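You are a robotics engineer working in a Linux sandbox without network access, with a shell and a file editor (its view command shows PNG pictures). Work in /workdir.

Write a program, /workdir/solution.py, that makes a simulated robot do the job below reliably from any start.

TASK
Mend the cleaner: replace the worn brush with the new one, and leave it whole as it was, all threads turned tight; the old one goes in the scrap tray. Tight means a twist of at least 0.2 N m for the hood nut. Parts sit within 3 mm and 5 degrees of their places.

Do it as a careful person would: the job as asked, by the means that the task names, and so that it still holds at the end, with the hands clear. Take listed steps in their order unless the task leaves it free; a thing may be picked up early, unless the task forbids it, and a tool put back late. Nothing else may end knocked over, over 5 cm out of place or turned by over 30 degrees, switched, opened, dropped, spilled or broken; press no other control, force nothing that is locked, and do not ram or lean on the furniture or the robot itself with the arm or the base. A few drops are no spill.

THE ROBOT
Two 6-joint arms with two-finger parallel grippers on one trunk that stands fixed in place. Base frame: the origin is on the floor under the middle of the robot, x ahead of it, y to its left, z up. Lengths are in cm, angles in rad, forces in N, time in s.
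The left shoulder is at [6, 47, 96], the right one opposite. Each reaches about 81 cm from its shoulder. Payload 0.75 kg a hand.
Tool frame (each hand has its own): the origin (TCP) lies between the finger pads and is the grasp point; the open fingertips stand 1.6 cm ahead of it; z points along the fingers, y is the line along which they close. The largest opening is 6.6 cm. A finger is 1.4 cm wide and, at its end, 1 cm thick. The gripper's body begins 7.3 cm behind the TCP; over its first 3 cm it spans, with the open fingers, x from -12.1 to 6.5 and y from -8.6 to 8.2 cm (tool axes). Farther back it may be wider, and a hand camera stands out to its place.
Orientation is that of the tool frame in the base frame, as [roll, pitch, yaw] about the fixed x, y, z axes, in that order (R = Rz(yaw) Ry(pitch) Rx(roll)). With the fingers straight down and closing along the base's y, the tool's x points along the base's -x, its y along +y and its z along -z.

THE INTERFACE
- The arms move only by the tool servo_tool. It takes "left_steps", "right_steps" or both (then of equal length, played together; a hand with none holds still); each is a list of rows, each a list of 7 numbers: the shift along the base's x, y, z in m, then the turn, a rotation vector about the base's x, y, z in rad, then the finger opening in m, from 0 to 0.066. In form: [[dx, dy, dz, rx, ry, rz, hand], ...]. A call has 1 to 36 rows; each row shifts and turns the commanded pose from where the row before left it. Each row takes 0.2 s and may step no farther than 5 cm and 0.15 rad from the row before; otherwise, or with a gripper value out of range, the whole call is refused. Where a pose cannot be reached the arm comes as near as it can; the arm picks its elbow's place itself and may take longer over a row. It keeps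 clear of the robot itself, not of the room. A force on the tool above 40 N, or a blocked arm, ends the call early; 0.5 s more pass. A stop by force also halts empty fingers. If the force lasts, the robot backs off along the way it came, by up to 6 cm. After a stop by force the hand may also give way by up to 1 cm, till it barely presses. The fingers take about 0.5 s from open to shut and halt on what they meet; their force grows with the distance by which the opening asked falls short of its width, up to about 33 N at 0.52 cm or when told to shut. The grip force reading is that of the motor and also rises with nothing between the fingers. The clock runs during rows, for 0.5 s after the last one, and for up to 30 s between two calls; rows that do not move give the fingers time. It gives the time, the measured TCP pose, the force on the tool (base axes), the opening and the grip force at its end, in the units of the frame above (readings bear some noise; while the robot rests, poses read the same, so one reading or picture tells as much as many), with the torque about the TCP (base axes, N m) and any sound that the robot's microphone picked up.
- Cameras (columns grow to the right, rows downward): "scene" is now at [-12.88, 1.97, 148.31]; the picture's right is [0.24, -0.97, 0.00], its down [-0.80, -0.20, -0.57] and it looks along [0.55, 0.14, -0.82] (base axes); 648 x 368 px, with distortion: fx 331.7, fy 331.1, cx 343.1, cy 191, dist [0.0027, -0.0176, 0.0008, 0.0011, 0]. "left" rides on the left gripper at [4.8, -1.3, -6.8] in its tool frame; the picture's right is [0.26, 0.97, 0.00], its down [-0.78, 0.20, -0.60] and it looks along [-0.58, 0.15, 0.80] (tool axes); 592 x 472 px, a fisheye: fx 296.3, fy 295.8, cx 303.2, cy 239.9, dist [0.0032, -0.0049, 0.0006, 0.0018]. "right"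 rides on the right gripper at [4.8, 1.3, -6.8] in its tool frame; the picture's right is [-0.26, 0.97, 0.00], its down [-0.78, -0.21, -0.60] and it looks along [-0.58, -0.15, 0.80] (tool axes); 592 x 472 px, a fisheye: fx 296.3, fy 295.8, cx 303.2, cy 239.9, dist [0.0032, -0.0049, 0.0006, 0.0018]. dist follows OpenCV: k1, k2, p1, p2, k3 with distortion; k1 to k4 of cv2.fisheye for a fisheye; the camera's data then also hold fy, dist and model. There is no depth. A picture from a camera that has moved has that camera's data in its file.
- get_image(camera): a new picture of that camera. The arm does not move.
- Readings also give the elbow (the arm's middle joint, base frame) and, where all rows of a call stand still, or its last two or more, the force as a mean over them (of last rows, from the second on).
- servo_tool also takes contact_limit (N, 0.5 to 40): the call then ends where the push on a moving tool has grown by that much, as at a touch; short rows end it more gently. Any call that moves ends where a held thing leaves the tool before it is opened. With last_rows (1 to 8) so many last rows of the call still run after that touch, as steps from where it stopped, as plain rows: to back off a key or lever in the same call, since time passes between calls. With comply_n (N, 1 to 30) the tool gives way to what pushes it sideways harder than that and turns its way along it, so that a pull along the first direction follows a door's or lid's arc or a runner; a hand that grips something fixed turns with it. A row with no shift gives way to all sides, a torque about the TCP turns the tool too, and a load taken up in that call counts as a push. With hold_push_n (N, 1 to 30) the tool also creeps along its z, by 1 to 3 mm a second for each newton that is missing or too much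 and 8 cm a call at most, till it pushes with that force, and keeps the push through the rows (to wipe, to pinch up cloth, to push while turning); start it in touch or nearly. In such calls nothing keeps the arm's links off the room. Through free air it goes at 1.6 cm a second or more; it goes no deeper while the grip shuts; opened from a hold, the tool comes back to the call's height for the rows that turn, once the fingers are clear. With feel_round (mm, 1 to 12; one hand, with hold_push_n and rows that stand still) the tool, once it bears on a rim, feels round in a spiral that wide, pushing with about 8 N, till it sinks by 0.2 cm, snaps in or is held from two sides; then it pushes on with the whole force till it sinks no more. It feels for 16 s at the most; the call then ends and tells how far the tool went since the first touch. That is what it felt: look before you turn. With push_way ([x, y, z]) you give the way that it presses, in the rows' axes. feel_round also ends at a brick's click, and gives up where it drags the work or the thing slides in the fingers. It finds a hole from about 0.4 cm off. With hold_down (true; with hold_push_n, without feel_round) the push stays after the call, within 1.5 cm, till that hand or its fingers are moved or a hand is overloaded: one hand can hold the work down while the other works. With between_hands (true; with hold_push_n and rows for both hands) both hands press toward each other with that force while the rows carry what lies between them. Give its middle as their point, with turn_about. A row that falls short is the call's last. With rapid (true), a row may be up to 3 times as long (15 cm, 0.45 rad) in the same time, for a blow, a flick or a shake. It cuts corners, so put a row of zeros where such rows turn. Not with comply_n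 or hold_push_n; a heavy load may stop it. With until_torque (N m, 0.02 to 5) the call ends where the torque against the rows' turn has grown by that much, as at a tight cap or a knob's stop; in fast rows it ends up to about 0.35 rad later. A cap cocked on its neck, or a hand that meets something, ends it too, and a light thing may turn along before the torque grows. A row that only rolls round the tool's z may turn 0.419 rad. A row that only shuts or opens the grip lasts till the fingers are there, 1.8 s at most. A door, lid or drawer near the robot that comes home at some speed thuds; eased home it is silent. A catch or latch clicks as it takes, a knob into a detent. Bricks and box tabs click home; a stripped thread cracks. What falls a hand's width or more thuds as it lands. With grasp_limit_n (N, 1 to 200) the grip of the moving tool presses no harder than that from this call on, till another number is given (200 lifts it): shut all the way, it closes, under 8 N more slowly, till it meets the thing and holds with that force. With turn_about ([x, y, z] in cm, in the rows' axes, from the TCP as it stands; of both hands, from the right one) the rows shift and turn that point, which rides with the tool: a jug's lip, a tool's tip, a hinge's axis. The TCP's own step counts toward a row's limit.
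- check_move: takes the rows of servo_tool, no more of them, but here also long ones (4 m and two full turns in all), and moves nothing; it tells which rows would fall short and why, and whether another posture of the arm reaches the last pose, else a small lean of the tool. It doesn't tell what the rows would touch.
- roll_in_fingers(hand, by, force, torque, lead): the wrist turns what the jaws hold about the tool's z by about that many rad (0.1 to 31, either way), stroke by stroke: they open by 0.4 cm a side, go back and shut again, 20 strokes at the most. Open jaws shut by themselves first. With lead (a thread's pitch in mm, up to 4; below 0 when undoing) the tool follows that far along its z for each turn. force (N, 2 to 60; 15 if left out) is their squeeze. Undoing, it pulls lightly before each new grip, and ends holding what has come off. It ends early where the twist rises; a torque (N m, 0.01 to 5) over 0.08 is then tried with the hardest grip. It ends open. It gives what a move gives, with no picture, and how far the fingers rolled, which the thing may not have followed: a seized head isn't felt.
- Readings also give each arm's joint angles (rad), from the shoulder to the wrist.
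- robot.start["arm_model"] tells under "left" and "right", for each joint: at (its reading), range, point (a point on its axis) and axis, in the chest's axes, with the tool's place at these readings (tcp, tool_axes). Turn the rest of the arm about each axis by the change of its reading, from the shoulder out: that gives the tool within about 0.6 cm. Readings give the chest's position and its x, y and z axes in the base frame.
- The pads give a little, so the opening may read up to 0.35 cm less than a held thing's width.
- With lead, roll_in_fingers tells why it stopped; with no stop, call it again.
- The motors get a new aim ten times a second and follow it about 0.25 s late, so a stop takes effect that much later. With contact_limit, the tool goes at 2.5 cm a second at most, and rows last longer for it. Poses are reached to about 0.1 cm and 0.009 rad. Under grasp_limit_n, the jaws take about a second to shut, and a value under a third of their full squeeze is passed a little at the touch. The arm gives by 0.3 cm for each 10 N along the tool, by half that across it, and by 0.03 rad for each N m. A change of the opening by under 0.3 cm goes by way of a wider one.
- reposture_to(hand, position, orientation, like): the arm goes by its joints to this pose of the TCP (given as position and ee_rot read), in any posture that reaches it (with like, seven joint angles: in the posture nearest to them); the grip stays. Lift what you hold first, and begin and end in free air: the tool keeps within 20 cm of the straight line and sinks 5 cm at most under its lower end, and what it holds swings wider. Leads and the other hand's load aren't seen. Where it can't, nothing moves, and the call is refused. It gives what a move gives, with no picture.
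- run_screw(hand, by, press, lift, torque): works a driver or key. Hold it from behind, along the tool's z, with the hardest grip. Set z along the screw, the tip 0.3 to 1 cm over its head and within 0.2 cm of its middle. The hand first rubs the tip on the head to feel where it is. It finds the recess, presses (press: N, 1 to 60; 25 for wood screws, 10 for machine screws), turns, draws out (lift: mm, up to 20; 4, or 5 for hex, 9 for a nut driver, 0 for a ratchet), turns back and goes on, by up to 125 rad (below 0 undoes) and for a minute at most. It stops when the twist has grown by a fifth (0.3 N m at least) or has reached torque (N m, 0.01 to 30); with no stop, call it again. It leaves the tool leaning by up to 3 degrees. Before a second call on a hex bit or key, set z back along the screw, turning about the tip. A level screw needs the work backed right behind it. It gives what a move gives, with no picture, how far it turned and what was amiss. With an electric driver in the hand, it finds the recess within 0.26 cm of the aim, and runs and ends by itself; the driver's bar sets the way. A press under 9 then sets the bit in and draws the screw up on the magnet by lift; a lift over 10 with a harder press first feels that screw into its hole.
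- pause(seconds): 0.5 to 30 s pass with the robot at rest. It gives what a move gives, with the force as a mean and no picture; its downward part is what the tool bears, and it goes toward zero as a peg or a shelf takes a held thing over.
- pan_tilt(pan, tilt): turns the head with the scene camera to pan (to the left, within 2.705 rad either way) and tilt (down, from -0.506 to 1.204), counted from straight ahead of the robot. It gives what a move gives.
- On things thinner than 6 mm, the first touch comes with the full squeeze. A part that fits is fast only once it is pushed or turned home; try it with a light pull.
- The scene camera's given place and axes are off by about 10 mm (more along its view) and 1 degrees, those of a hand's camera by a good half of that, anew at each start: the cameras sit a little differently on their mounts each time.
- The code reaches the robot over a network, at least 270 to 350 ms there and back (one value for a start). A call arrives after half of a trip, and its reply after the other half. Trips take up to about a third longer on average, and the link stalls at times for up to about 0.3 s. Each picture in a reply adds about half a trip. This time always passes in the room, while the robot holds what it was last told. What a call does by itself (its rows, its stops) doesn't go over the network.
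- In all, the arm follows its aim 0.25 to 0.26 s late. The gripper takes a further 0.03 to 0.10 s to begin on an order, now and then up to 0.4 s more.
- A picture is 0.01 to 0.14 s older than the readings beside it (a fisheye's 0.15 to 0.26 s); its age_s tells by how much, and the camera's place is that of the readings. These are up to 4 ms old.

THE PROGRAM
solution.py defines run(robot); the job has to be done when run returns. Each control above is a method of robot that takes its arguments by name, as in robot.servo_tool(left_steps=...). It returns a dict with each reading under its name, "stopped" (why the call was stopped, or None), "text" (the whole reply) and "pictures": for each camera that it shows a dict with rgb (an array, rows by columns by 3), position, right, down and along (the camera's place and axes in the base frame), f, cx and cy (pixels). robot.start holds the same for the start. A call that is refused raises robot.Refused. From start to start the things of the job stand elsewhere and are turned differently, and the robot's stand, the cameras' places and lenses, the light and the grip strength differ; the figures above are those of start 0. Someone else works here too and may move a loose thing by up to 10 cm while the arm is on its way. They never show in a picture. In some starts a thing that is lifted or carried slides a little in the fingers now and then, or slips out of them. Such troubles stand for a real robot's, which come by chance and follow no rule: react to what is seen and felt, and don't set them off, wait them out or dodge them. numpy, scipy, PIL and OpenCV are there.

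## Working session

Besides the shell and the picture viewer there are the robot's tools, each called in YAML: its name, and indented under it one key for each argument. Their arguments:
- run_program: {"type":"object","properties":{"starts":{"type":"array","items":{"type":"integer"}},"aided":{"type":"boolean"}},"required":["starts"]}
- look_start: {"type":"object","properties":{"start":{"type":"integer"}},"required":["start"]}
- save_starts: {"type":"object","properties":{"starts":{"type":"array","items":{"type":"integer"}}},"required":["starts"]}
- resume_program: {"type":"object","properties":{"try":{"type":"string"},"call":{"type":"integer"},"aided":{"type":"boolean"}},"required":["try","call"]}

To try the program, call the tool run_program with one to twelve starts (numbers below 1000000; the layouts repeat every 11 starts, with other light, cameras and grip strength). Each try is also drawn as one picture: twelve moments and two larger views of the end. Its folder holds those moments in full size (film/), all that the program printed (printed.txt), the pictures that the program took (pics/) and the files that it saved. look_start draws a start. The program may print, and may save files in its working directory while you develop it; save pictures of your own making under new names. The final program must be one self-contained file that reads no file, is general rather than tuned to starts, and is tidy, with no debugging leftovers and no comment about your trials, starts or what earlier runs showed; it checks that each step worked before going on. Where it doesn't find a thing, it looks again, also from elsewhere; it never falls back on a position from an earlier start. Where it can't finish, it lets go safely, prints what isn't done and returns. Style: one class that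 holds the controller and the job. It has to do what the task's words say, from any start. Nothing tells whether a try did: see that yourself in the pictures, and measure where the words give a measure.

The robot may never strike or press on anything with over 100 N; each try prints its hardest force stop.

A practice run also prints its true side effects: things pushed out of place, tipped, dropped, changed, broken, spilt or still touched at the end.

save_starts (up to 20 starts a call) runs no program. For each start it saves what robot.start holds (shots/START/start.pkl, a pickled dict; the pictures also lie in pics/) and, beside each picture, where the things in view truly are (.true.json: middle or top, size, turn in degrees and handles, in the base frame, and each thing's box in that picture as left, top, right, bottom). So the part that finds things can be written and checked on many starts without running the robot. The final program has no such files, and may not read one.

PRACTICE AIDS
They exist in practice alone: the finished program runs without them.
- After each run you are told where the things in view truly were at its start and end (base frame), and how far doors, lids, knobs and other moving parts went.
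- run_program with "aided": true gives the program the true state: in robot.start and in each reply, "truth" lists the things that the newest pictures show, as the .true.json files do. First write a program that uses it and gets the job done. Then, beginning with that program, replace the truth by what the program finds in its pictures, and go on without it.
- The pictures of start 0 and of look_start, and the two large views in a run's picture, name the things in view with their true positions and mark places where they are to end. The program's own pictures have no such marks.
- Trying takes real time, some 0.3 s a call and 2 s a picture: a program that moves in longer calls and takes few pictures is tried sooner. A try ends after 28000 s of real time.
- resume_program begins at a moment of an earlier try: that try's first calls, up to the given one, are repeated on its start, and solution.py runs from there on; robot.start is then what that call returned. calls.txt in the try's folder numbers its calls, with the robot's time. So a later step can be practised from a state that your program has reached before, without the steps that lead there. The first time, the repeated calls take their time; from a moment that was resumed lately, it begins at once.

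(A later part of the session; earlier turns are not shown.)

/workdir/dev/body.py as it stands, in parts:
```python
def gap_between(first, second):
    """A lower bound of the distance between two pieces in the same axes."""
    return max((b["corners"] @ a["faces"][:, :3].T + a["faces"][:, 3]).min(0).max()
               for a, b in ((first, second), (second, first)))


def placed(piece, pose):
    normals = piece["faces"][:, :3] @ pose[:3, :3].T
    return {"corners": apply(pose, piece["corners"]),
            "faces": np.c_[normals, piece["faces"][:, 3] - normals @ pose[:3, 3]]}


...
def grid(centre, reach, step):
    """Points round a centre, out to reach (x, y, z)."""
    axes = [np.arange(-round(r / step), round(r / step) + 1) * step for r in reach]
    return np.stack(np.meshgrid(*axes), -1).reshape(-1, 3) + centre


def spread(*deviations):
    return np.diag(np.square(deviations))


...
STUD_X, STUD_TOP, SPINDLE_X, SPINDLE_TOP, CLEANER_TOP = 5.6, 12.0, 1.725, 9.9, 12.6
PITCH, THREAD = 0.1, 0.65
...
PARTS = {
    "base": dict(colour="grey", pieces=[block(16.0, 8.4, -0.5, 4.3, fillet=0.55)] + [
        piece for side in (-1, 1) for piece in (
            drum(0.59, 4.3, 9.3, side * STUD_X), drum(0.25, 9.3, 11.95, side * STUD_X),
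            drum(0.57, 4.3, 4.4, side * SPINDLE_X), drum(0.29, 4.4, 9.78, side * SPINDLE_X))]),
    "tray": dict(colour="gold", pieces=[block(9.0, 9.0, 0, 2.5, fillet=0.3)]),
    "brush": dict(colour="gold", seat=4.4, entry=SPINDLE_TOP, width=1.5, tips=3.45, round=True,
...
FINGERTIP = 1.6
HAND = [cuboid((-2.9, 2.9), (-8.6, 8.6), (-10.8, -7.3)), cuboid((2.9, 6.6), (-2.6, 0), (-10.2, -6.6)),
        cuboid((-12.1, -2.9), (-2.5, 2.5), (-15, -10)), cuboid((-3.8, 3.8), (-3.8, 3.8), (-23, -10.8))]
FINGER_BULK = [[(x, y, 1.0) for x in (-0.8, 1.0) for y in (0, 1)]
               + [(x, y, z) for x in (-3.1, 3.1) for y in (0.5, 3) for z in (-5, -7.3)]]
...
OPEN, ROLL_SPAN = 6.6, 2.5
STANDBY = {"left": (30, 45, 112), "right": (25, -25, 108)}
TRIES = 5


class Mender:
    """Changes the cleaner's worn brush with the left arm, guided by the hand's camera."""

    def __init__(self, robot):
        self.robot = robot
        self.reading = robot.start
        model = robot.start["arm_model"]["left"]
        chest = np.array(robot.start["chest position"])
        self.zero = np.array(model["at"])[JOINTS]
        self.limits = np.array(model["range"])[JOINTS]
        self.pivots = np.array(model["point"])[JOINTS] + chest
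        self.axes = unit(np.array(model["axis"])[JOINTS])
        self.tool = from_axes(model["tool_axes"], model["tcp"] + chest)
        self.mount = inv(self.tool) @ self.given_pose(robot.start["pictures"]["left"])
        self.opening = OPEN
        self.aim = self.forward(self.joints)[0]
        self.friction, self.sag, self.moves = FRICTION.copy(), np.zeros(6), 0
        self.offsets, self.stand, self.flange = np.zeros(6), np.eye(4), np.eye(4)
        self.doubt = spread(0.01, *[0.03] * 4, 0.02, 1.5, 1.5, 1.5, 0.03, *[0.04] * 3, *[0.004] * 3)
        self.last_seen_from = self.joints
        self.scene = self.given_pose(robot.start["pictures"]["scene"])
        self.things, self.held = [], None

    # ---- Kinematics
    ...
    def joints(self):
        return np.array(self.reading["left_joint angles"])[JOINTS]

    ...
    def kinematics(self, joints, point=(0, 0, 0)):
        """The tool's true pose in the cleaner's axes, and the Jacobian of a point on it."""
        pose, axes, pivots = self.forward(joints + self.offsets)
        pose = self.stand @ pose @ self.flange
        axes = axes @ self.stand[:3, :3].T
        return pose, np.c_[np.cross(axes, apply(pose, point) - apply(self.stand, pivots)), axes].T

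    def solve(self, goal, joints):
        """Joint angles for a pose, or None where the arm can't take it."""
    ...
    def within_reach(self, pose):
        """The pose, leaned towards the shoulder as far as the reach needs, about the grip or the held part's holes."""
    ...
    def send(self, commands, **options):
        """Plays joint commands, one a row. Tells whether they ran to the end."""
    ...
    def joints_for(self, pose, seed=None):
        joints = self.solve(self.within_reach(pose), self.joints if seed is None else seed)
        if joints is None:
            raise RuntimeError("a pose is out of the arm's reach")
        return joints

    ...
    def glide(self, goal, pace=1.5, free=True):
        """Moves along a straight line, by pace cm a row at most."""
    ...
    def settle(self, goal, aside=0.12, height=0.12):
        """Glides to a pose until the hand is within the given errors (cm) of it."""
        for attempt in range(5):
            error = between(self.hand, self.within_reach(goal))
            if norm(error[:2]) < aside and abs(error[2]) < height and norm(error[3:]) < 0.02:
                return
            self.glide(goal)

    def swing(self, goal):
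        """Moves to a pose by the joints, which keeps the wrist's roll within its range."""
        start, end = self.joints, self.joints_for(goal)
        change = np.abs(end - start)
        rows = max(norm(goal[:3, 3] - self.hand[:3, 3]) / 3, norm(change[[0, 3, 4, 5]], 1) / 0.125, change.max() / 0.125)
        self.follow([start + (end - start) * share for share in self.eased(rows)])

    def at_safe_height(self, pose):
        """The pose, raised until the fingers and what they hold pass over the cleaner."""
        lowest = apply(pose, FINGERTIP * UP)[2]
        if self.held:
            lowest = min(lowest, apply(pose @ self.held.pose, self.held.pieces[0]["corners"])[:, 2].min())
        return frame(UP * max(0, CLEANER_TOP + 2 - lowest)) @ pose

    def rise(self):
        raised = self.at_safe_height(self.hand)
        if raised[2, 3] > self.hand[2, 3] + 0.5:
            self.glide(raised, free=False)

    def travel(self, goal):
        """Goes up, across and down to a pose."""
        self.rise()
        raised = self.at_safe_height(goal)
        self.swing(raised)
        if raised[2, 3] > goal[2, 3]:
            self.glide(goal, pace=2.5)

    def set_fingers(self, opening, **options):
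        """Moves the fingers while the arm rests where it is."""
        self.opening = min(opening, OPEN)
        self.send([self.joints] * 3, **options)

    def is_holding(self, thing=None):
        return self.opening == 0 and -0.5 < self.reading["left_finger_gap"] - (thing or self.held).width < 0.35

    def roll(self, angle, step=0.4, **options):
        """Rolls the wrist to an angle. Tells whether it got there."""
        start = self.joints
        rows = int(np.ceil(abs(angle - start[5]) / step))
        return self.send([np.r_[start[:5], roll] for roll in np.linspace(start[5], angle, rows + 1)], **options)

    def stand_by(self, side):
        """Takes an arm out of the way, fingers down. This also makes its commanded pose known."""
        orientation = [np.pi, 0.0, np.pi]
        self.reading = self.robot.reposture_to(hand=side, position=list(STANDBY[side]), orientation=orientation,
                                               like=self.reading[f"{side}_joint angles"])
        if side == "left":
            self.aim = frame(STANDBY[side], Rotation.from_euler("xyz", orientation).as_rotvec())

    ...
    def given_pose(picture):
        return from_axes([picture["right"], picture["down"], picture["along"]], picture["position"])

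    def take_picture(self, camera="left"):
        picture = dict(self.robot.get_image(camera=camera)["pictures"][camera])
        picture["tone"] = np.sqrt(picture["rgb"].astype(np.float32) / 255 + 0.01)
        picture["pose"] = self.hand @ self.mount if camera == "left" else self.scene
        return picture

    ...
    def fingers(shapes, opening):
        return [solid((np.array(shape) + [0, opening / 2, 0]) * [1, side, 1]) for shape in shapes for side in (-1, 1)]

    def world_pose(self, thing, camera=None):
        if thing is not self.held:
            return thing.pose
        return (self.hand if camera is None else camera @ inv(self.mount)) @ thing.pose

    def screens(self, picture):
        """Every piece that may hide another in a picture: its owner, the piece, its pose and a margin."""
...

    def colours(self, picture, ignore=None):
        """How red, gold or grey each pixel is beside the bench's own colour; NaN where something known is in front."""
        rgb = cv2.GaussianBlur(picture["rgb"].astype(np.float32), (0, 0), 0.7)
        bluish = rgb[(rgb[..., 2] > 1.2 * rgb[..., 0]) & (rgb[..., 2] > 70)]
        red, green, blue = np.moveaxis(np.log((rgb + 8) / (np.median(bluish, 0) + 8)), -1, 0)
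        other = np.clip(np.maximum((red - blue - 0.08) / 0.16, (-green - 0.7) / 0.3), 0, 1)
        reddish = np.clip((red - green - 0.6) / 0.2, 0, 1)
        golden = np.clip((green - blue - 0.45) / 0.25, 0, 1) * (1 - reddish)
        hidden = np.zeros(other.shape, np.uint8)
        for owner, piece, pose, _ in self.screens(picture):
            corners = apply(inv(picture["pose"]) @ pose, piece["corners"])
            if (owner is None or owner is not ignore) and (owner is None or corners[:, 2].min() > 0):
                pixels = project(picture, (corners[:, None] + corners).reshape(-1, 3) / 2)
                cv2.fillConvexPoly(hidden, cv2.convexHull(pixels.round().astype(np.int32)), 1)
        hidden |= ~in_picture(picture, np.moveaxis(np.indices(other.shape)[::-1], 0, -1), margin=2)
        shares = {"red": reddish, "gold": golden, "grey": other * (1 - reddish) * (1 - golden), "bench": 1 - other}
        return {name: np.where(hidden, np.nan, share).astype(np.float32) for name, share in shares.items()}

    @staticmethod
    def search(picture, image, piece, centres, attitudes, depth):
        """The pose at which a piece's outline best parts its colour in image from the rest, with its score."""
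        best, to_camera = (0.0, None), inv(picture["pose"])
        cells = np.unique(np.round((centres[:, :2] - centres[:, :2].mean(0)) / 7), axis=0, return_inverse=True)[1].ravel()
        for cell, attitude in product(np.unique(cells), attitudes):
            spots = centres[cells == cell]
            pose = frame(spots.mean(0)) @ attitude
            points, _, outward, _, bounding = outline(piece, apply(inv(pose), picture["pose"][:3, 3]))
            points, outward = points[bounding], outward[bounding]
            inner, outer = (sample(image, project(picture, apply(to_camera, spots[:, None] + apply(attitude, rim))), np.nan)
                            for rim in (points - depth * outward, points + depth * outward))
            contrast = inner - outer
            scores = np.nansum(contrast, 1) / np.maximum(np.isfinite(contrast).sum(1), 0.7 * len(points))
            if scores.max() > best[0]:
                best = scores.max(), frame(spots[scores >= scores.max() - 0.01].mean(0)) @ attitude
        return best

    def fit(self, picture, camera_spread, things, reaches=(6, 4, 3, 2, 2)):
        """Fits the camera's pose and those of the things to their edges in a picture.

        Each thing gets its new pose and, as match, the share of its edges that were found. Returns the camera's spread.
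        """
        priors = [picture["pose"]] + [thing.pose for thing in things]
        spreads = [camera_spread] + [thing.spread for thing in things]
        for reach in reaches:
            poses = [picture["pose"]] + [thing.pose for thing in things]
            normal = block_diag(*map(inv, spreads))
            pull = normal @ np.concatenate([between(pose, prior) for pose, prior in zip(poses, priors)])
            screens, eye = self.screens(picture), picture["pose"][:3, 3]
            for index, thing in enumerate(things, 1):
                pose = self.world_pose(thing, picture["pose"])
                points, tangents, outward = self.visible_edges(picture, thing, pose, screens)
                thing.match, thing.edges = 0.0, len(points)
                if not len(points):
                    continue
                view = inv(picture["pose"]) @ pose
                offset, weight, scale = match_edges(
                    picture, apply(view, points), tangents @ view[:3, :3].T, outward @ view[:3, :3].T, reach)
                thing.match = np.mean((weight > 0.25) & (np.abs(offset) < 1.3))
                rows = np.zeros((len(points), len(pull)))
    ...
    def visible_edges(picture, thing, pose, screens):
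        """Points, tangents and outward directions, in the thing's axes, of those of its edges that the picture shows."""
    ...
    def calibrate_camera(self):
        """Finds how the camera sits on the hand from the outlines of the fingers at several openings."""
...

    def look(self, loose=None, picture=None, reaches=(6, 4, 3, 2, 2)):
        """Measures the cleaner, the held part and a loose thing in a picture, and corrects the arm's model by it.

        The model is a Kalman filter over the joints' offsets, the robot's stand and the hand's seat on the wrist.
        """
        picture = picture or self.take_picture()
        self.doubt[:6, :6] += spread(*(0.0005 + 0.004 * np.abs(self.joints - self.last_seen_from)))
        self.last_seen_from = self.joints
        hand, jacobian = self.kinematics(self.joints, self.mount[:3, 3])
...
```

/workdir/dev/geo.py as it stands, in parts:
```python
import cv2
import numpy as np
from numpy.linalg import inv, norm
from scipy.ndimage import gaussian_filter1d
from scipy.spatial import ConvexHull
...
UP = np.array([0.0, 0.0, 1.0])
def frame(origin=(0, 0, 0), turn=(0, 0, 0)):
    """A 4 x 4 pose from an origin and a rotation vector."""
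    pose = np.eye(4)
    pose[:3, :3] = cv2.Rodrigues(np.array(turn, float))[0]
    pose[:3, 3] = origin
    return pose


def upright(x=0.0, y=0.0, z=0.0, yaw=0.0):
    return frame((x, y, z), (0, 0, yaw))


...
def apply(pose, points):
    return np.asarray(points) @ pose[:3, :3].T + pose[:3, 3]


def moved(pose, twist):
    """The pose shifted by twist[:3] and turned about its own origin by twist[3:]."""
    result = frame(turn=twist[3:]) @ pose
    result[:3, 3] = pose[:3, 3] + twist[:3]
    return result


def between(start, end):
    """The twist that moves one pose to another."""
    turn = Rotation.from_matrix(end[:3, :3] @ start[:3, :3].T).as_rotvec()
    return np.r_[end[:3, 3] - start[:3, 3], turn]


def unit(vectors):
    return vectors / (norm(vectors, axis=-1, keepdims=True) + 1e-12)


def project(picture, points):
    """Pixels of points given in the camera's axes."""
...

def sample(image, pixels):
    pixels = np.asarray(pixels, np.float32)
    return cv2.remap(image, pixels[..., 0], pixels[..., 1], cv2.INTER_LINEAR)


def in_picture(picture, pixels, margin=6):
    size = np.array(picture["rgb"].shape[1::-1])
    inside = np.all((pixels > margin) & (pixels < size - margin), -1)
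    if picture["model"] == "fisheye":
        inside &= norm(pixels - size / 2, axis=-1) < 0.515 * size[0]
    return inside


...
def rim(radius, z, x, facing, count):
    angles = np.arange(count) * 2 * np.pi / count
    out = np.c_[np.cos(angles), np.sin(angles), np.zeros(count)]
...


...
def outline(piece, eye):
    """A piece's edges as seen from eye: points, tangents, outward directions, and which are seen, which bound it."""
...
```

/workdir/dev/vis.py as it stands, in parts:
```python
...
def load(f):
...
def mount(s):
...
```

View /tmp/m.png

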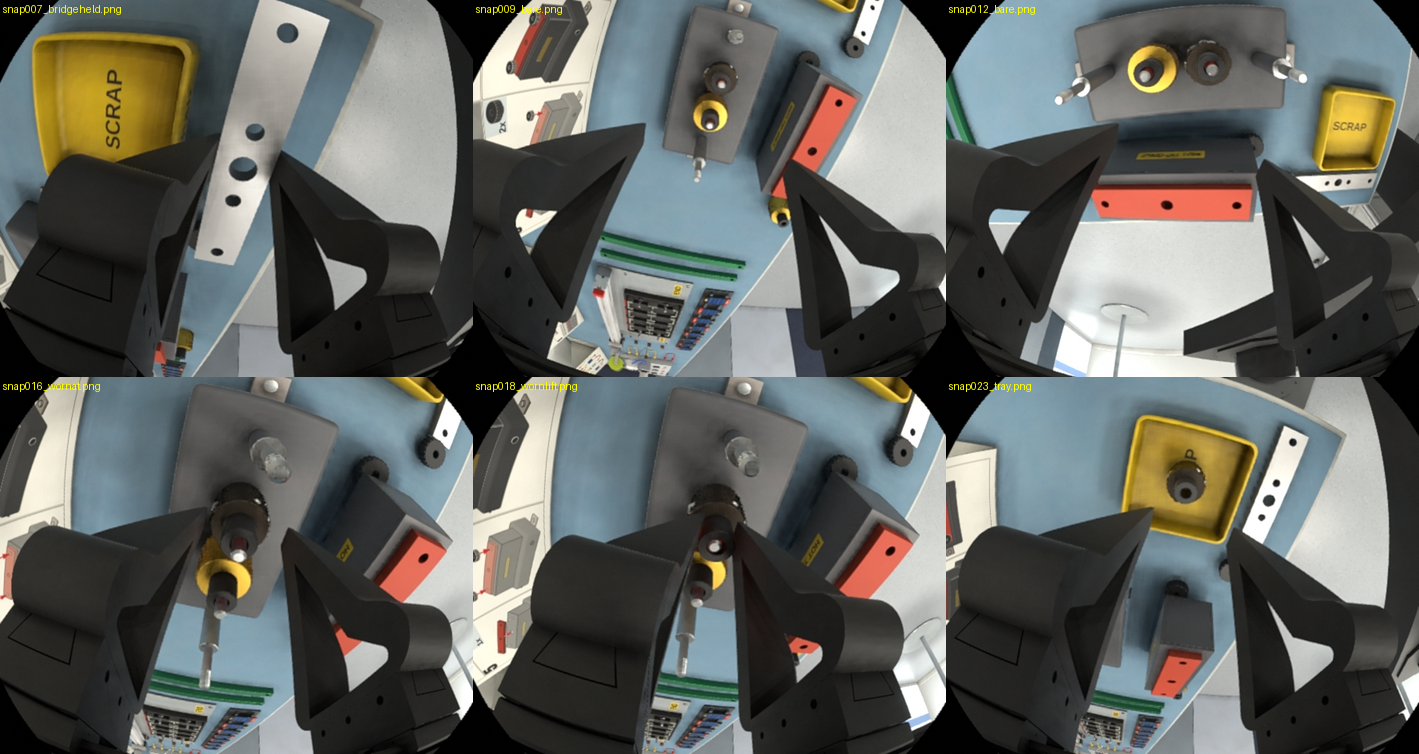

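```bash
cd /workdir && python3 - <<'E'
import re
g=open('dev/geo.py').read()
g=g.replace('''import cv2
import numpy as np
from numpy.linalg import inv, norm
''','''"""Mends a tip cleaner: takes it apart, swaps the worn brush for the new one and puts it together again."""
from itertools import product
from types import SimpleNamespace

import cv2
import numpy as np
from numpy.linalg import inv, norm
from scipy.linalg import block_diag
''')
g=g.replace('''def sample(image, pixels):
    pixels = np.asarray(pixels, np.float32)
    return cv2.remap(image, pixels[..., 0], pixels[..., 1], cv2.INTER_LINEAR)''','''def sample(image, pixels, outside=0.0):
    pixels = np.asarray(pixels, np.float32)
    return cv2.remap(image, pixels[..., 0], pixels[..., 1], cv2.INTER_LINEAR, borderValue=outside)''')
open('dev/geo.py','w').write(g)

b=open('dev/body.py').read()
i=b.index('    def look(self')
b=b[:i]
b=b.replace('''TRIES = 5
''','''TRIES = 5
DOWN = frame(turn=(0, np.pi, 0))

# How far a thing may be from where it is thought to be, by where it is: shifts (cm) and turns (rad).
PLAY = {"fixed": spread(*[0.002] * 3, *[1e-4] * 3), "cleaner": spread(0.06, 0.06, 0.04, 0.002, 0.002, 0.008),
        "bench": spread(1.0, 1.0, 0.03, 0.003, 0.003, 0.2), "hand": spread(0.4, 0.05, 0.4, 0.04, 0.15, 0.03)}
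BENCH = grid((0, 0, 0), (32, 24, 0), 1.0)
LOOKOUTS = [(0, 0, 0.0), (-14, 8, 0.0), (14, 8, 0.0), (0, 10, -1.6), (0, -2, 1.6), (-14, -2, 1.6), (14, -2, 1.6)]
''')
b=b.replace('''        self.scene = self.given_pose(robot.start["pictures"]["scene"])
        self.things, self.held = [], None
''','''        self.head = np.eye(4)
        self.things, self.held = [], None
        self.free = np.zeros(len(BENCH), bool)
        self.base = self.add("base", "fixed")
        self.hood, self.guard, self.bridge = (self.add(kind, "cleaner") for kind in ("hood", "guard", "bridge"))
        self.nuts = [self.add("nut", "cleaner", x) for x in (-STUD_X, STUD_X)]
        self.brushes = [self.add("brush", "cleaner", x) for x in (-SPINDLE_X, SPINDLE_X)]
        self.new_brush, self.tray = self.add("brush", None), self.add("tray", None)

    def add(self, kind, place, x=0.0):
        thing = SimpleNamespace(kind=kind, place=place, spread=PLAY.get(place), parking=None, **PARTS[kind])
        thing.pose = thing.home = upright(x, 0, thing.seat)
        self.things.append(thing)
        return thing

    def note(self, thing, place, pose):
        """Notes where a thing is. The pose of one in the hand is in tool axes."""
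        thing.place, thing.pose, thing.spread = place, pose, PLAY.get(place)
        if place == "hand" or thing is self.held:
            self.held = thing if place == "hand" else None
''')
b=b.replace('"base": dict(colour="grey", ','"base": dict(colour="grey", seat=0.0, ')
b=b.replace('"tray": dict(colour="gold", ','"tray": dict(colour="gold", seat=0.0, round=False, ')
b=b.replace('''        picture["pose"] = self.hand @ self.mount if camera == "left" else self.scene
''','''        picture["pose"] = self.hand @ self.mount if camera == "left" else self.head @ self.given_pose(picture)
''')
i=b.index('    def colours(self'); j=b.index('    def fit(self')
b=b[:i]+'''    def colours(self, picture, ignore=None):
        """How red, gold, grey or like the bench each pixel is; NaN where something known is in front."""
        logs = np.log(cv2.GaussianBlur(picture["rgb"].astype(np.float32), (0, 0), 0.7) + 8)
        hidden = ~in_picture(picture, np.moveaxis(np.indices(logs.shape[:2])[::-1], 0, -1), margin=2)
        known = np.zeros(hidden.shape, np.uint8)
        for owner, piece, pose, _ in self.screens(picture):
            corners = apply(inv(picture["pose"]) @ pose, piece["corners"])
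            if owner is None or (owner not in ignore and corners[:, 2].min() > 0):
                pixels = project(picture, (corners[:, None] + corners).reshape(-1, 3) / 2)
                cv2.fillConvexPoly(known, cv2.convexHull(pixels.round().astype(np.int32)), 1)
        logs[hidden | (known > 0)] = np.nan
        red = np.clip((logs[..., 0] - logs[..., 1] - 0.45) / 0.2, 0, 1)
        gold = np.clip((logs[..., 1] - logs[..., 2] - 0.35) / 0.2, 0, 1) * (1 - red)
        around = BENCH[np.all(np.abs(BENCH) < (24, 14, 1), 1)]
        bench = np.nan_to_num(np.nanmedian([*self.seen_at(picture, logs, around), (np.nan,) * 3], 0))
        warmer, darker = (logs - bench) @ np.float32([1, 0, -1]), bench[1] - logs[..., 1]
        other = np.clip(np.maximum((warmer - 0.08) / 0.14, (darker - 0.7) / 0.3), 0, 1)
        return {"red": red, "gold": gold, "grey": other * (1 - red) * (1 - gold), "bench": 1 - other}

    @staticmethod
    def seen_at(picture, image, points):
        pixels = project(picture, apply(inv(picture["pose"]), points))
        return sample(image, pixels.reshape(len(points), -1, 2), (np.nan,) * 3).reshape(pixels.shape[:-1] + image.shape[2:])

    def search(self, picture, image, piece, centres, attitudes, depth=0.35):
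        """The pose at which a piece's outline best parts its colour in image from the rest, with its score."""
        best = 0.0, None
        nearby = cv2.dilate(np.nan_to_num(image), np.ones((15, 15)))
        centres = centres[self.seen_at(picture, nearby, centres + piece["corners"].mean(0)) > 0.5]
        cells = np.unique(np.round(centres / 6), axis=0, return_inverse=True)[1].ravel()
        for cell, attitude in product(np.unique(cells), attitudes):
            spots = centres[cells == cell]
            points, _, outward, _, bounding = outline(piece, apply(inv(frame(spots.mean(0)) @ attitude), picture["pose"][:3, 3]))
            points, outward = points[bounding], outward[bounding]
            inner, outer = (self.seen_at(picture, image, spots[:, None] + apply(attitude, points + side * depth * outward))
                            for side in (-1, 1))
            contrast = inner - outer
            scores = np.nansum(contrast, 1) / np.maximum(np.isfinite(contrast).sum(1), 0.6 * len(points))
            if scores.max() > best[0]:
                best = scores.max(), frame(spots[scores >= scores.max() - 0.01].mean(0)) @ attitude
        return best

'''+b[j:]
b=b.replace("def colours(self, picture, ignore=None):","def colours(self, picture, *ignore):")
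b=b.replace("owner not in ignore and","not any(owner is thing for thing in ignore) and")
b=b.replace("def fit(self, picture, camera_spread, things, reaches=(6, 4, 3, 2, 2)):","def fit(self, picture, camera_spread, things, first_reach):")
b=b.replace("        for reach in reaches:\n            poses = [picture","        for reach in [*np.geomspace(first_reach, 2, 3 + int(first_reach / 3)).round(), 2]:\n            poses = [picture")
b+='''    def look(self, reach=7):
        """Measures the cleaner and the held part in a new picture, and corrects the arm's model by it.

        The model is a Kalman filter over the joints' offsets, the robot's stand and the hand's seat on the wrist.
        """
        picture = self.take_picture()
        self.doubt[:6, :6] += spread(*(0.0005 + 0.004 * np.abs(self.joints - self.last_seen_from)))
        self.last_seen_from = self.joints
        hand, jacobian = self.kinematics(self.joints, self.mount[:3, 3])
        expected, axes = picture["pose"], hand[:3, :3].T
        effects = np.c_[jacobian, np.eye(6)[:, :3], np.r_[np.cross(UP, expected[:3, 3]), UP],
                        np.c_[axes, 0 * axes].T, np.c_[np.cross(axes, expected[:3, 3] - hand[:3, 3]), axes].T]
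        before = effects @ self.doubt @ effects.T + spread(*[0.03] * 3, *[0.0012] * 3)
        marks = [thing for thing in self.things if thing.place in ("fixed", "cleaner")]
        for first_reach in (reach, 2 * reach):
            picture["pose"] = expected
            for thing in marks:
                thing.pose = thing.home
            after = self.fit(picture, before, marks, first_reach)
            edges = sum(thing.edges for thing in marks)
            picture["match"] = sum(thing.match * thing.edges for thing in marks) / max(edges, 60)
            if picture["match"] > 0.55:
                break
        if picture["match"] > 0.4:
            gain = self.doubt @ effects.T @ inv(before)
            change = gain @ between(expected, picture["pose"])
            self.doubt -= gain @ (before - after) @ gain.T
            self.offsets += change[:6]
            self.stand = upright(*change[6:10]) @ self.stand
            self.flange = self.flange @ frame(change[10:13], change[13:])
        else:
            picture["pose"] = expected
        self.view = self.joints, picture["pose"] @ inv(self.mount) @ inv(self.kinematics(self.joints)[0])
        if self.held:
            self.measure_held(picture)
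        return picture

    def measure_held(self, picture):
        """Fits the held part's pose in the fingers, also where it has slid."""
        thing, start, fits = self.held, self.held.pose, []
        for slide in [(0, 0), *product((0, -0.5, 0.5), (0, 0.4, 0.8))]:
            thing.pose = frame((slide[0], 0, slide[1])) @ start
            self.fit(picture, PLAY["fixed"] / 100, [thing], 10)
            fits.append((thing.match, thing.pose))
            if thing.match > 0.6:
                return
        match, pose = max(fits, key=lambda fit: fit[0])
        thing.match, thing.pose = match, pose if match > 0.35 else start

    # ---- Finding

    def find_cleaner(self):
        """Finds the cleaner from the head, turning it if need be, then closely from the hand."""
        pan, tilt = self.robot.start["head pan, tilt"]
        for turn in (0.0, 0.4, -0.4, 0.8, -0.8):
            if turn:
                self.robot.pan_tilt(pan=pan + turn, tilt=tilt)
            if self.sight_cleaner_from_head() and self.sight_cleaner_from_hand():
                return
        raise RuntimeError("the cleaner wasn't found")

    def sight_cleaner_from_head(self):
        """Tries the largest red patches for the guard, and sets the cleaner's axes by the one whose edges fit."""
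        picture = self.take_picture("scene")
        given = picture["pose"] = self.given_pose(picture)
        red = self.colours(picture, *self.things)["red"]
        _, _, stats, middles = cv2.connectedComponentsWithStats((red > 0.5).astype(np.uint8))
        marks = [self.base, self.hood, self.guard, *self.nuts]
        for u, v in middles[1:][np.argsort(-stats[1:, cv2.CC_STAT_AREA])[:4]]:
            picture["pose"] = given
            ray = np.array([(u - picture["cx"]) / picture["f"], (v - picture["cy"]) / picture["fy"], 1])
            centres = apply(given, np.arange(60, 130, 3)[:, None] * ray)[:, None] + grid(-0.4 * UP, (0.8, 0.8, 0), 0.4)
            score, pose = self.search(picture, red, self.guard.pieces[0], centres.reshape(-1, 3),
                                      [upright(yaw=yaw) for yaw in np.arange(0, np.pi, 0.1)], depth=0.5)
            if score < 0.4:
                continue
            if apply(inv(pose), self.pivots[1])[1] < 0:
                pose = pose @ upright(yaw=np.pi)
            picture["pose"] = self.guard.home @ inv(pose) @ given
            self.fit(picture, spread(20, 20, 20, 1e-4, 1e-4, 0.2), marks, 6)
            if np.mean([thing.match for thing in marks]) > 0.4:
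                self.stand = self.head = picture["pose"] @ inv(given)
                return True
        return False

    def sight_cleaner_from_hand(self):
        """Corrects the cleaner's axes by the guard, then calibrates the arm's model on several views of the cleaner."""
        self.swing(upright(0, 5, CLEANER_TOP + 11) @ DOWN)
        picture = self.take_picture()
        score, pose = self.search(picture, self.colours(picture, *self.things)["red"], self.guard.pieces[0],
                                  (grid(self.guard.home[:3, 3], (7, 7, 0), 0.5)[:, None] + grid(0, (0, 0, 6), 1)).reshape(-1, 3),
                                  [upright(yaw=yaw) for yaw in np.arange(-0.24, 0.25, 0.06)])
        if score < 0.4:
            return False
        self.stand = self.guard.home @ inv(pose) @ self.stand
        if self.look(reach=14)["match"] < 0.4:
            return False
        for x, y, z, yaw in ((2, 5, 7, 1.5), (0, 0, 5, 3.0), (-4, 5, 5, 0.7), (4, 3, 4, -0.7)):
            self.swing(upright(x, y, CLEANER_TOP + z, yaw) @ DOWN)
            self.look(reach=10)
        return True

    def scene_view(self):
        """A picture from the head with the arm out of the way, its pose fitted to the cleaner."""
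        self.rise()
        self.swing(self.stand @ frame(STANDBY["left"]) @ DOWN)
        picture = self.take_picture("scene")
        marks = [thing for thing in self.things if thing.place in ("fixed", "cleaner")]
        self.fit(picture, spread(3, 3, 3, 0.02, 0.02, 0.02), marks, 3)
        seen = picture["pose"]
        pose = self.stand @ self.given_pose(picture)
        rays = unit(np.array([UP * 8 - pose[:3, 3], pose[:3, :3] @ apply(inv(seen), UP * 8)]))
        picture["pose"] = moved(pose, np.r_[0, 0, 0, np.cross(rays[1], rays[0])])
        self.fit(picture, spread(1.2, 1.2, 1.2, 0.015, 0.015, 0.015), marks, 3)
        return picture

    def map_bench(self, picture):
        """Notes where a picture shows the bench bare, and where not."""
        bare = self.seen_at(picture, self.colours(picture)["bench"], BENCH)
        self.free = np.where(np.isnan(bare), self.free, bare > 0.5)

    def spot(self, thing, picture):
        """Seeks a loose thing in a picture: where it is thought to be, else all over the bench."""
        image = self.colours(picture, thing)[thing.colour]
        place, known = thing.place, thing.pose
        yaw = np.arctan2(known[1, 0], known[0, 0]) if place == "bench" else 0.0
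        areas = [(grid(known[:3, 3] * [1, 1, 0], (1.5, 1.5, 0), 0.25), 0.2)] if place == "bench" else []
        for centres, turn in areas + [(grid((0, 0, 0), (32, 24, 0), 0.4), np.pi / 2)]:
            yaws = [0.0] if thing.round else yaw + np.linspace(-turn, turn, 1 + int(turn * 20))
            score, pose = self.search(picture, image, thing.pieces[0], centres, [upright(yaw=yaw) for yaw in yaws])
            if score > 0.45:
                self.note(thing, "bench", pose)
                self.fit(picture, PLAY["fixed"], [thing], 7 if picture["model"] == "fisheye" else 3)
                if thing.match > 0.45:
                    return True
        self.note(thing, place, known)
        return False

    def find(self, thing, viewpoint):
        """Makes sure of a loose thing's place from viewpoint(thing). Where it isn't there, looks from elsewhere."""
        for lookout in [None, "head", *LOOKOUTS]:
            if lookout == "head":
                seen = self.spot(thing, self.scene_view())
            elif lookout:
                self.travel(self.at_safe_height(upright(*lookout[:2], CLEANER_TOP + 6, lookout[2]) @ DOWN))
                seen = self.spot(thing, self.look())
            else:
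                seen = thing.place == "bench"
            for _ in range(3 * seen):
                before = thing.pose
                self.travel(viewpoint(thing))
                if not self.spot(thing, self.look()):
                    break
                if norm(between(before, thing.pose)[:3]) < 2:
                    return
        raise RuntimeError(f"the {thing.kind} wasn't found")

    # ---- Planning

    def room(self, hand, opening, ignore, others=()):
        """The least distance from the hand to the bench, to the things but one, and to other pieces."""
        own = [placed(piece, hand) for piece in HAND + self.fingers(FINGER_BULK, opening)]
        others = [*others] + [placed(piece, thing.pose) for thing in self.things for piece in thing.pieces
                              if thing.place not in (None, "hand") and thing is not ignore]
        return min([gap_between(piece, other) for piece, other in product(own, others)]
                   + [piece["corners"][:, 2].min() for piece in own])

    def plainest(self, poses, thing):
        """Of some poses of the hand for a thing, the plainest that the arm reaches and that keeps clear of all else."""
        def awkwardness(pose):
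            return (5 * norm(between(pose, self.within_reach(pose))[3:]) + np.arccos(np.clip(-pose[2, 2], -1, 1))
                    + 0.05 * norm(between(DOWN, pose)[3:]))

        cramped = []
        for pose in sorted(poses, key=awkwardness)[:120]:
            reached = self.within_reach(pose)
            if self.solve(reached, self.joints) is not None:
                cramped.append((self.room(reached, thing.width + 1.6, thing), pose))
                if cramped[-1][0] > 0.55:
                    return pose
        room, pose = max(cramped, key=lambda option: option[0], default=(-1, None))
        if room < 0.1:
            raise RuntimeError(f"the hand has no room at the {thing.kind}")
        return pose

    @staticmethod
    def grip_pose(thing, yaw=0.0, lean=0.0):
        """The hand's pose in a thing's axes when it holds it."""
        aside = 0.1 if thing.kind == "nut" else 0.35
        return (upright(z=thing.tips + 0.4 + 0.4 * abs(lean), yaw=yaw) @ DOWN @ frame(turn=(0, lean, 0))
                @ frame((-aside, 0, 0.4 - FINGERTIP)))

    def choose_grip(self, thing):
        yaws = np.arange(24) * np.pi / 12 if thing.round else (0, np.pi)
        grips = [self.grip_pose(thing, yaw, lean) for yaw, lean in product(yaws, np.arange(-0.8, 0.81, 0.1))]
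        return inv(thing.pose) @ self.plainest([thing.pose @ grip for grip in grips], thing)

    def choose_turn(self, pose):
        """The pose for the held part, turned as suits the hand if the part is round."""
        yaws = np.arange(24) * np.pi / 12 if self.held.round else [0]
        return self.plainest([pose @ upright(yaw=yaw) @ inv(self.held.pose) for yaw in yaws], self.held) @ self.held.pose

    def plan_parking(self, thing):
        """Picks a bare place near the cleaner where the hand can put a part down and take it up again."""
        size = thing.pieces[0]["corners"].max(0)[:2]
        others = [(other.pieces[0], other.parking if other.place in ("cleaner", "hand") else other.pose)
                  for other in self.things if other is not thing and other.place]
        boxes = [apply(pose, piece["corners"])[:, :2] for piece, pose in others if pose is not None]
        for margin in (3.0, 2.2, 1.5):
            for centre, yaw in sorted(product(BENCH[self.free], (0, np.pi / 2)), key=lambda spot: norm(spot[0]) + 6 * spot[1]):
                half = (size[::-1] if yaw else size) + margin
                if (np.any(np.all(np.abs(BENCH[~self.free] - centre)[:, :2] < half - 0.5, 1))
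                        or any(np.all((box.min(0) < centre[:2] + half) & (box.max(0) > centre[:2] - half)) for box in boxes)):
                    continue
                pose = upright(*centre, yaw)
                hand = pose @ self.grip_pose(thing)
                if np.allclose(self.within_reach(hand), hand) and self.room(hand, thing.width + 2, thing) > 0.5:
                    thing.parking = pose
                    return
        raise RuntimeError(f"there is no room on the bench for the {thing.kind}")

    # ---- Handling

    def hand_for(self, pose):
        return pose @ inv(self.held.pose)

    def close_on(self, thing, force=200):
        """Shuts the fingers on a thing and notes how it sits between them."""
        self.set_fingers(0, grasp_limit_n=force)
        if not self.is_holding(thing):
            raise RuntimeError(f"the fingers missed the {thing.kind}")
        pose = inv(self.hand) @ thing.pose
        pose[1, 3] = 0
        self.note(thing, "hand", pose)

    def let_go(self, place, pose):
        """Eases the push, opens the fingers and notes where the part now is."""
        self.send([self.joints] * 2)
        self.set_fingers(self.held.width + 1.6)
        self.note(self.held, place, pose)

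    def pick(self, thing):
        """Takes up a part from the cleaner or the bench."""
        self.set_fingers(thing.width + 1.6)
        if thing.place != "cleaner":
            self.find(thing, lambda _: self.at_safe_height(thing.pose @ self.choose_grip(thing)))
        grip = self.choose_grip(thing)
        top = thing.pieces[-1]["corners"][:, 2].max()
        self.travel(frame(UP * (top - thing.tips + 1.2)) @ thing.pose @ grip)
        picture, before = self.look(), thing.pose
        if thing.place == "bench" and not (self.spot(thing, picture) and norm(between(before, thing.pose)[:3]) < 1):
            raise RuntimeError(f"the {thing.kind} has moved")
        self.settle(frame(UP * (top - thing.tips + 0.6)) @ thing.pose @ grip, 0.25, 0.4)
        self.settle(thing.pose @ grip, 0.15, 0.12)
        self.close_on(thing)
        self.rise()
        self.look()

    def put_down(self, pose):
        """Stands the held part on the bench or in the tray."""
        pose = self.choose_turn(pose)
        self.travel(frame(UP * 3.5) @ self.hand_for(pose))
        self.look()
        self.glide(frame(UP * -0.4) @ self.hand_for(pose), pace=0.6, free=False)
        rest = self.world_pose(self.held)
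        self.let_go("bench", upright(*rest[:2, 3], pose[2, 3], np.arctan2(rest[1, 0], rest[0, 0])))
        self.rise()

    def park(self, thing):
        self.map_bench(self.look())
        self.plan_parking(thing)
        self.put_down(thing.parking)
        self.spot(thing, self.look())

    def scrap(self, thing):
        """Puts the held part in the tray."""
        self.find(self.tray, lambda tray: self.at_safe_height(self.hand_for(self.choose_turn(tray.pose @ frame(0.4 * UP)))))
        self.put_down(self.tray.pose @ frame(0.4 * UP))

    def misfit(self, pose):
        """How far the held part's holes are from where a pose would have them: aside and in height."""
        thing = self.held
        holes = [(x, 0, STUD_TOP - thing.entry if thing.kind == "hood" else 0) for x in ((0,) if thing.round else (-STUD_X, STUD_X))]
        errors = apply(self.world_pose(thing), holes) - apply(pose, holes)
        return norm(errors[:, :2], axis=1).max(), errors[:, 2].mean()

    def align(self, pose, aside, height):
        """Brings the held part to a pose, by looking and correcting."""
        for _ in range(8):
            self.look()
            errors = self.misfit(pose)
            if errors[0] < aside and abs(errors[1]) < height:
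                return
            self.glide(self.hand_for(pose))

    def lower_to(self, pose):
        """Moves the held part straight down to a pose, as far as it goes, and tells how much is left."""
        self.glide(self.hand_for(pose), pace=0.5, free=False)
        return self.misfit(pose)[1]

    def fit_on(self, thing):
        """Slides the held part down its pins to its seat."""
        home = self.choose_turn(thing.home)

        def at(height):
            return frame(UP * (height - thing.seat)) @ home

        self.travel(self.at_safe_height(self.hand_for(home)))
        if thing.kind == "hood":
            self.align(at(STUD_TOP + 1), 0.25, 0.6)
            self.glide(self.hand_for(at(thing.entry + 1.2)), pace=1.0, free=False)
        for _ in range(2 * TRIES):
            self.align(at(thing.entry + 0.5), 0.07, 0.25)
            if self.lower_to(at(thing.entry - 0.9)) < 0.6:
                break
            self.glide(self.hand_for(at(thing.entry + 0.5)), free=False)
        else:
            raise RuntimeError(f"the {thing.kind} didn't go on its pins")
        self.lower_to(at(thing.seat - 0.5))
        self.look()
        if self.misfit(home)[1] > 0.2:
            raise RuntimeError(f"the {thing.kind} didn't go down to its seat")
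        self.let_go("cleaner", thing.home)
        self.rise()

    # ---- Nuts

    def rolled(self, pose, angle):
        """The pose, turned about the tool's z until the wrist's roll is at an angle."""
        reached = self.within_reach(pose)
        return self.kinematics(np.r_[self.joints_for(reached)[:5], angle])[0]

    def grip_nut(self, nut, angle, force):
        """Takes hold of a nut on its stud with the wrist's roll at an angle."""
        grip = nut.home @ self.grip_pose(nut) @ frame((0.1, 0, 0))
        if norm(between(self.hand, grip)[:3]) > 1.5:
            self.set_fingers(nut.width + 1.6)
            self.travel(self.rolled(frame(UP * 2) @ grip, angle))
        else:
            self.glide(frame(UP * 0.4) @ self.hand)
            self.roll(angle)
        self.look()
        self.settle(self.rolled(grip, angle), 0.12, 0.15)
        self.close_on(nut, force)

    def comes_off(self):
        """Pulls lightly on the held nut."""
        start = self.hand
        self.glide(frame(UP * 1.2) @ start, pace=0.6, free=False)
        return self.hand[2, 3] - start[2, 3] > 0.7

    def unscrew(self, nut):
        for _ in range(20):
            self.grip_nut(nut, -ROLL_SPAN, 200)
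            if not self.roll(ROLL_SPAN):
                raise RuntimeError(self.reading["stopped"])
            if self.comes_off():
                self.rise()
                return
            nut.home = upright(nut.home[0, 3], 0, min(nut.home[2, 3] + PITCH * ROLL_SPAN / np.pi, nut.seat + THREAD))
            self.let_go("cleaner", nut.home)
        raise RuntimeError("a nut didn't come off")

    def screw_on(self, nut):
        raise RuntimeError("todo")

    # ---- The job

    def take(self, thing):
        if thing.kind == "nut" and thing.place == "cleaner":
            self.unscrew(thing)
        else:
            self.pick(thing)

    def bring(self, thing, action):
        """Takes a part and does something with it; after a mishap, begins that again."""
        for attempt in range(TRIES):
            try:
                if self.held is not thing:
                    self.take(thing)
                return action(thing)
            except RuntimeError as mishap:
                self.mishap(mishap)
                if attempt == TRIES - 1:
                    raise
                if self.held and not self.is_holding():
                    self.note(self.held, None, thing.home)
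                self.rise()

    def mishap(self, mishap):
        print(f"Trying again: {mishap}.")

    def survey(self):
        """Finds the tray and the new brush, and plans where the parts can wait."""
        picture = self.scene_view()
        for thing in (self.tray, self.new_brush):
            if not self.spot(thing, picture):
                self.find(thing, lambda _: self.at_safe_height(upright(*thing.pose[:3, 3]) @ DOWN))
        self.map_bench(picture)
        for thing in (self.hood, self.guard, self.bridge, *self.nuts):
            self.plan_parking(thing)

    def worn_brush(self):
        """The one of the two uncovered brushes that has lost its golden colour."""
        for x, y, yaw in ((0, 6, -1.6), (0, -1, 1.6), (3, 4, -0.8)):
            self.travel(upright(x, y, CLEANER_TOP + 5, yaw) @ DOWN)
            picture = self.look()
            gold = self.colours(picture, self.base, *self.brushes)["gold"]
            ring = rim(1.1, 2.97, 0, 1, 36)[:, :3]
            shares = [np.nanmean([0, *self.seen_at(picture, gold, apply(brush.home, ring))]) for brush in self.brushes]
            if max(shares) > 0.4 and min(shares) < 0.5 * max(shares):
                brush = self.brushes[np.argmin(shares)]
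                vars(brush).update(PARTS["worn brush"], kind="worn brush")
                return brush
        raise RuntimeError("the worn brush couldn't be told from the good one")

    def prepare(self):
        for side in ("right", "left"):
            self.stand_by(side)
        self.calibrate_camera()
        self.find_cleaner()
        self.survey()

    def mend(self):
        self.prepare()
        stack = [*self.nuts, self.guard, self.hood, self.bridge]
        for thing in stack:
            self.bring(thing, self.park)
        worn = self.worn_brush()
        self.bring(worn, self.scrap)
        self.new_brush.home = worn.home
        for thing in [self.new_brush, *stack[::-1]]:
            self.bring(thing, self.screw_on if thing.kind == "nut" else self.fit_on)
'''
open('dev/body.py','w').write(b)
E
cat > dev/build.sh <<'E'
#!/bin/bash
cd /workdir && cat dev/geo.py dev/body.py > dev/mender.py && python3 -m pyflakes dev/mender.py 2>/dev/null || python3 -c "import sys; sys.path.insert(0,'/workdir/dev'); import mender"
E
chmod +x dev/build.sh; dev/build.sh; python3 -c "
import pickle; d=pickle.load(open('shots/0/start.pkl','rb')); print(d.keys())"; cat runs/014_start0/calls.txt | head
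```

```text
dict_keys(['stopped', 'text', 't', 'left_position', 'left_ee_rot', 'left_force', 'left_moment', 'left_finger_gap', 'left_finger_force', 'left_joint angles', 'left_elbow', 'right_position', 'right_ee_rot', 'right_force', 'right_moment', 'right_finger_gap', 'right_finger_force', 'right_joint angles', 'right_elbow', 'chest position', 'chest axes', 'head pan, tilt', 'pictures'])
1 2.8 s servo_tool
2 6.4 s servo_tool
3 8.3 s servo_tool
4 8.6 s get_image
5 10.7 s servo_tool
6 12.5 s servo_tool
7 14.2 s servo_tool
8 16.9 s servo_tool
9 18.1 s servo_tool
10 25.6 s servo_tool
```

```bash
cd /workdir && sed -i '/self.view = self.joints/d' dev/body.py && python3 - <<'E'
b=open('/workdir/dev/body.py').read()
b=b.replace('''        for index, thing in enumerate(things, 1):
            thing.fitted_spread = covariance[6 * index:6 * index + 6, 6 * index:6 * index + 6]
''','')
open('/workdir/dev/body.py','w').write(b)
E
cat > dev/dbg.py <<'E'
import os
os.environ.setdefault('OMP_NUM_THREADS','1')
import sys, json, pickle, time, traceback, functools, warnings
from mender import *
import mender
np.set_printoptions(precision=2, suppress=True, linewidth=220)
CFG=json.load(open('/workdir/dev/cfg.json')) if os.path.exists('/workdir/dev/cfg.json') else {}
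class Proxy:
    def __init__(s,r): s._r=r; s.calls=0; s.start=r.start; s.Refused=r.Refused; s.truth={}; s.on=None
    def __getattr__(s,n):
        f=getattr(s._r,n)
        def g(*a,**k):
            s.calls+=1; out=f(*a,**k)
            if s.on: s.on(n,k,out)
            return out
        return g
def xyz(p): return np.r_[p[:3,3],np.degrees(np.arctan2(p[1,0],p[0,0])),np.degrees(np.arccos(min(1,abs(p[2,2]))))]
def overlay(m,pic,name):
    im=cv2.resize((255*(pic['rgb'][...,::-1]/255.)**0.8).astype(np.uint8),None,fx=1.5,fy=1.5,interpolation=cv2.INTER_CUBIC)
    sc=m.screens(pic)
    for t in m.things:
        if not t.place: continue
        P=m.world_pose(t,pic['pose']); pts=m.visible_edges(pic,t,P,sc)[0]
        if not len(pts): continue
        for u in project(pic,apply(inv(pic['pose'])@P,pts)):
            q=(u+.5)*1.5-.5; cv2.circle(im,(int(q[0]*16),int(q[1]*16)),14,{'hand':(255,0,255),'bench':(0,255,255)}.get(t.place,(0,255,0)),-1,cv2.LINE_AA,4)
    cv2.imwrite(name,im,[cv2.IMWRITE_JPEG_QUALITY,80])
class Dbg(Mender):
    depth=0; lastpic=None; step=0
    def __init__(s,robot):
        s.logf=open('log.txt','w'); os.makedirs('ov',exist_ok=True); p=Proxy(robot); p.on=s.on_call; s.seen={}
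        if CFG.get('resume'):
            d=pickle.load(open(CFG['resume'],'rb')); p.calls=d.pop('calls'); p.start=d.pop('start'); s.__dict__.update(d); s.robot=p
            for t in s.things: vars(t).update(PARTS[t.kind])
        else: super().__init__(p)
    def say(s,*a): print(f"[{s.robot.calls:4d} {s.reading['t']:6.1f}]"+'  '*s.depth,*a,file=s.logf,flush=True)
    def on_call(s,n,k,out):
        snd=[l for l in out.get('text','').split('\n') if any(w in l.lower() for w in('sound','thud','click','crack','heard'))]
        if out.get('stopped') or snd: s.say('!!',n,out.get('stopped'),snd)
        if CFG.get('truth'):
            seen={}
            for t in out.get('truth') or []:
                if 'centre' not in t: continue
                c=np.array(t['centre'],float); nm=t['name']
                if nm=='brush hood' and not hasattr(s,'W'): s.W=inv(upright(*np.round(c[:2],1),74,np.pi/4))
                if hasattr(s,'W'): seen.setdefault(nm,[]).append((*np.round(apply(s.W,c),2).tolist(),round((t['yaw']+135+180)%360-180,1),t.get('tilt')))
            for nm,v in seen.items():
                if s.seen.get(nm)!=v and not(s.held and s.held.kind.split()[-1] in nm and not CFG.get('truth')>1): s.say('   TRUE',nm,v)
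                s.seen[nm]=v
    def state(s): return {k:v for k,v in s.__dict__.items() if k not in('robot','logf','lastpic','depth')}
    def ckpt(s):
        d=s.state(); d['calls']=s.robot.calls; d['start']={k:v for k,v in s.robot.start.items() if k!='pictures'}; pickle.dump(d,open(f'ck{s.step:02d}_{s.robot.calls}.pkl','wb')); s.say('== step',s.step)
    def take_picture(s,camera='left'):
        pic=super().take_picture(camera); pic['n']=s.robot.calls
        if CFG.get('pkl',1):
            d=s.state(); d['pic']={k:v for k,v in pic.items() if k not in('tone','rgb')}; d['png']=cv2.imencode('.png',pic['rgb'])[1]
            d['things']=[{k:v for k,v in vars(t).items() if k!='pieces'} for t in s.things]; d['held']=[t is s.held for t in s.things]
            for k in('base','hood','guard','bridge','nuts','brushes','new_brush','tray'): d.pop(k)
            pickle.dump(d,open(f"ov/{pic['n']:04d}.pkl",'wb'))
        return pic
    def look(s,*a,**k):
        h=s.hand; pic=super().look(*a,**k); d=between(h,s.hand)
        s.say('look m=%.2f'%pic['match'],'hand',xyz(s.hand),'corr',d[:3],'%.1fdeg'%np.degrees(norm(d[3:])),*(['held m=%.2f n=%d'%(s.held.match,s.held.edges),s.held.pose[:3,3],np.degrees(between(DOWN,s.held.pose)[3:]) if not s.held.round else np.degrees(s.held.pose[:2,2]),'at',xyz(s.world_pose(s.held))] if s.held else []))
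        overlay(s,pic,f"ov/{pic['n']:04d}.jpg"); return pic
    def spot(s,thing,pic):
        r=super().spot(thing,pic); s.say('spot',thing.kind,r,'m=%.2f'%getattr(thing,'match',0),xyz(thing.pose)); overlay(s,pic,f"ov/{pic['n']:04d}.jpg"); return r
    def search(s,*a,**k):
        t=time.process_time(); r=super().search(*a,**k); s.say('search %.2f'%r[0],None if r[1] is None else xyz(r[1]),'%.1fs'%(time.process_time()-t)); return r
    def follow(s,path,free=True):
        try: super().follow(path,free)
        finally:
            G=s.kinematics(path[-1])[0]; s.say('move' if free else 'push',len(path),xyz(G),'err',between(G,s.hand)[:3],'dq',1e3*(s.joints-path[-1]),'F',np.array(s.reading['left_force']),'gap',s.reading['left_finger_gap'])
    def roll(s,angle,*a,**k):
        r=super().roll(angle,*a,**k); s.say('roll',angle,k,'->%.3f'%s.joints[5],xyz(s.hand),'M',np.array(s.reading['left_moment']),'gap',s.reading['left_finger_gap']); return r
    def set_fingers(s,o,**k):
        super().set_fingers(o,**k); s.say('fingers',o,k,s.reading['left_finger_gap'],s.reading['left_finger_force'],xyz(s.hand))
    def mishap(s,e): s.say('MISHAP',e); print('mishap',e)
    def steps(s):
        stack=[*s.nuts,s.guard,s.hood,s.bridge]
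        def worn(): s.worn=s.worn_brush(); s.new_brush.home=s.worn.home
        return [s.prepare]+[functools.partial(s.bring,t,s.park) for t in stack]+[worn,lambda:s.bring(s.worn,s.scrap)]+[functools.partial(s.bring,t,s.screw_on if t.kind=='nut' else s.fit_on) for t in [s.new_brush,*stack[::-1]]]+([s.finish] if hasattr(s,'finish') else [])
    def mend(s):
        for s.step,f in list(enumerate(s.steps()))[s.step:CFG.get('until',99)]: s.ckpt(); f()
        s.step+=1; s.ckpt()
def traced(name):
    def g(s,*a,**k):
        s.say('>',name,*[x.kind for x in a if hasattr(x,'kind')]); s.depth+=1
        try: r=getattr(super(Dbg,s),name)(*a,**k)
        finally: s.depth-=1
        if name=='calibrate_camera': s.say('mount',s.mount[:3,3],cv2.Rodrigues(s.mount[:3,:3])[0].ravel().round(4).tolist())
        if name.startswith('sight'): s.say('stand',r,xyz(inv(s.stand)))
        if name=='plan_parking': s.say('parking',xyz(a[0].parking))
        if name=='worn_brush': s.say('worn',xyz(r.home))
        return r
    setattr(Dbg,name,g)
for n in 'calibrate_camera sight_cleaner_from_head sight_cleaner_from_hand scene_view find plan_parking pick put_down scrap align fit_on unscrew screw_on worn_brush tighten'.split():
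    if hasattr(Mender,n): traced(n)
def run(robot):
    t=time.time(); m=Dbg(robot)
    try:
        if CFG.get('exp'):
            import importlib; importlib.import_module(CFG['exp']).go(m)
        else: m.mend()
        print('done')
    except Exception as e:
        m.say(traceback.format_exc()); print('FAILED at step',m.step,repr(e))
    print('calls',m.robot.calls,'t',m.reading['t'],'real %.0f'%(time.time()-t),'cpu %.0f'%time.process_time())
E
cat > solution.py <<'E'
import sys
sys.path.insert(0, '/workdir/dev')
from dbg import run
E
echo '{"truth":1,"until":1}' > dev/cfg.json; dev/build.sh; df -h /workdir | tail -1
```

```text
/dev/vda        252G  2.0G   80G   3% /
```

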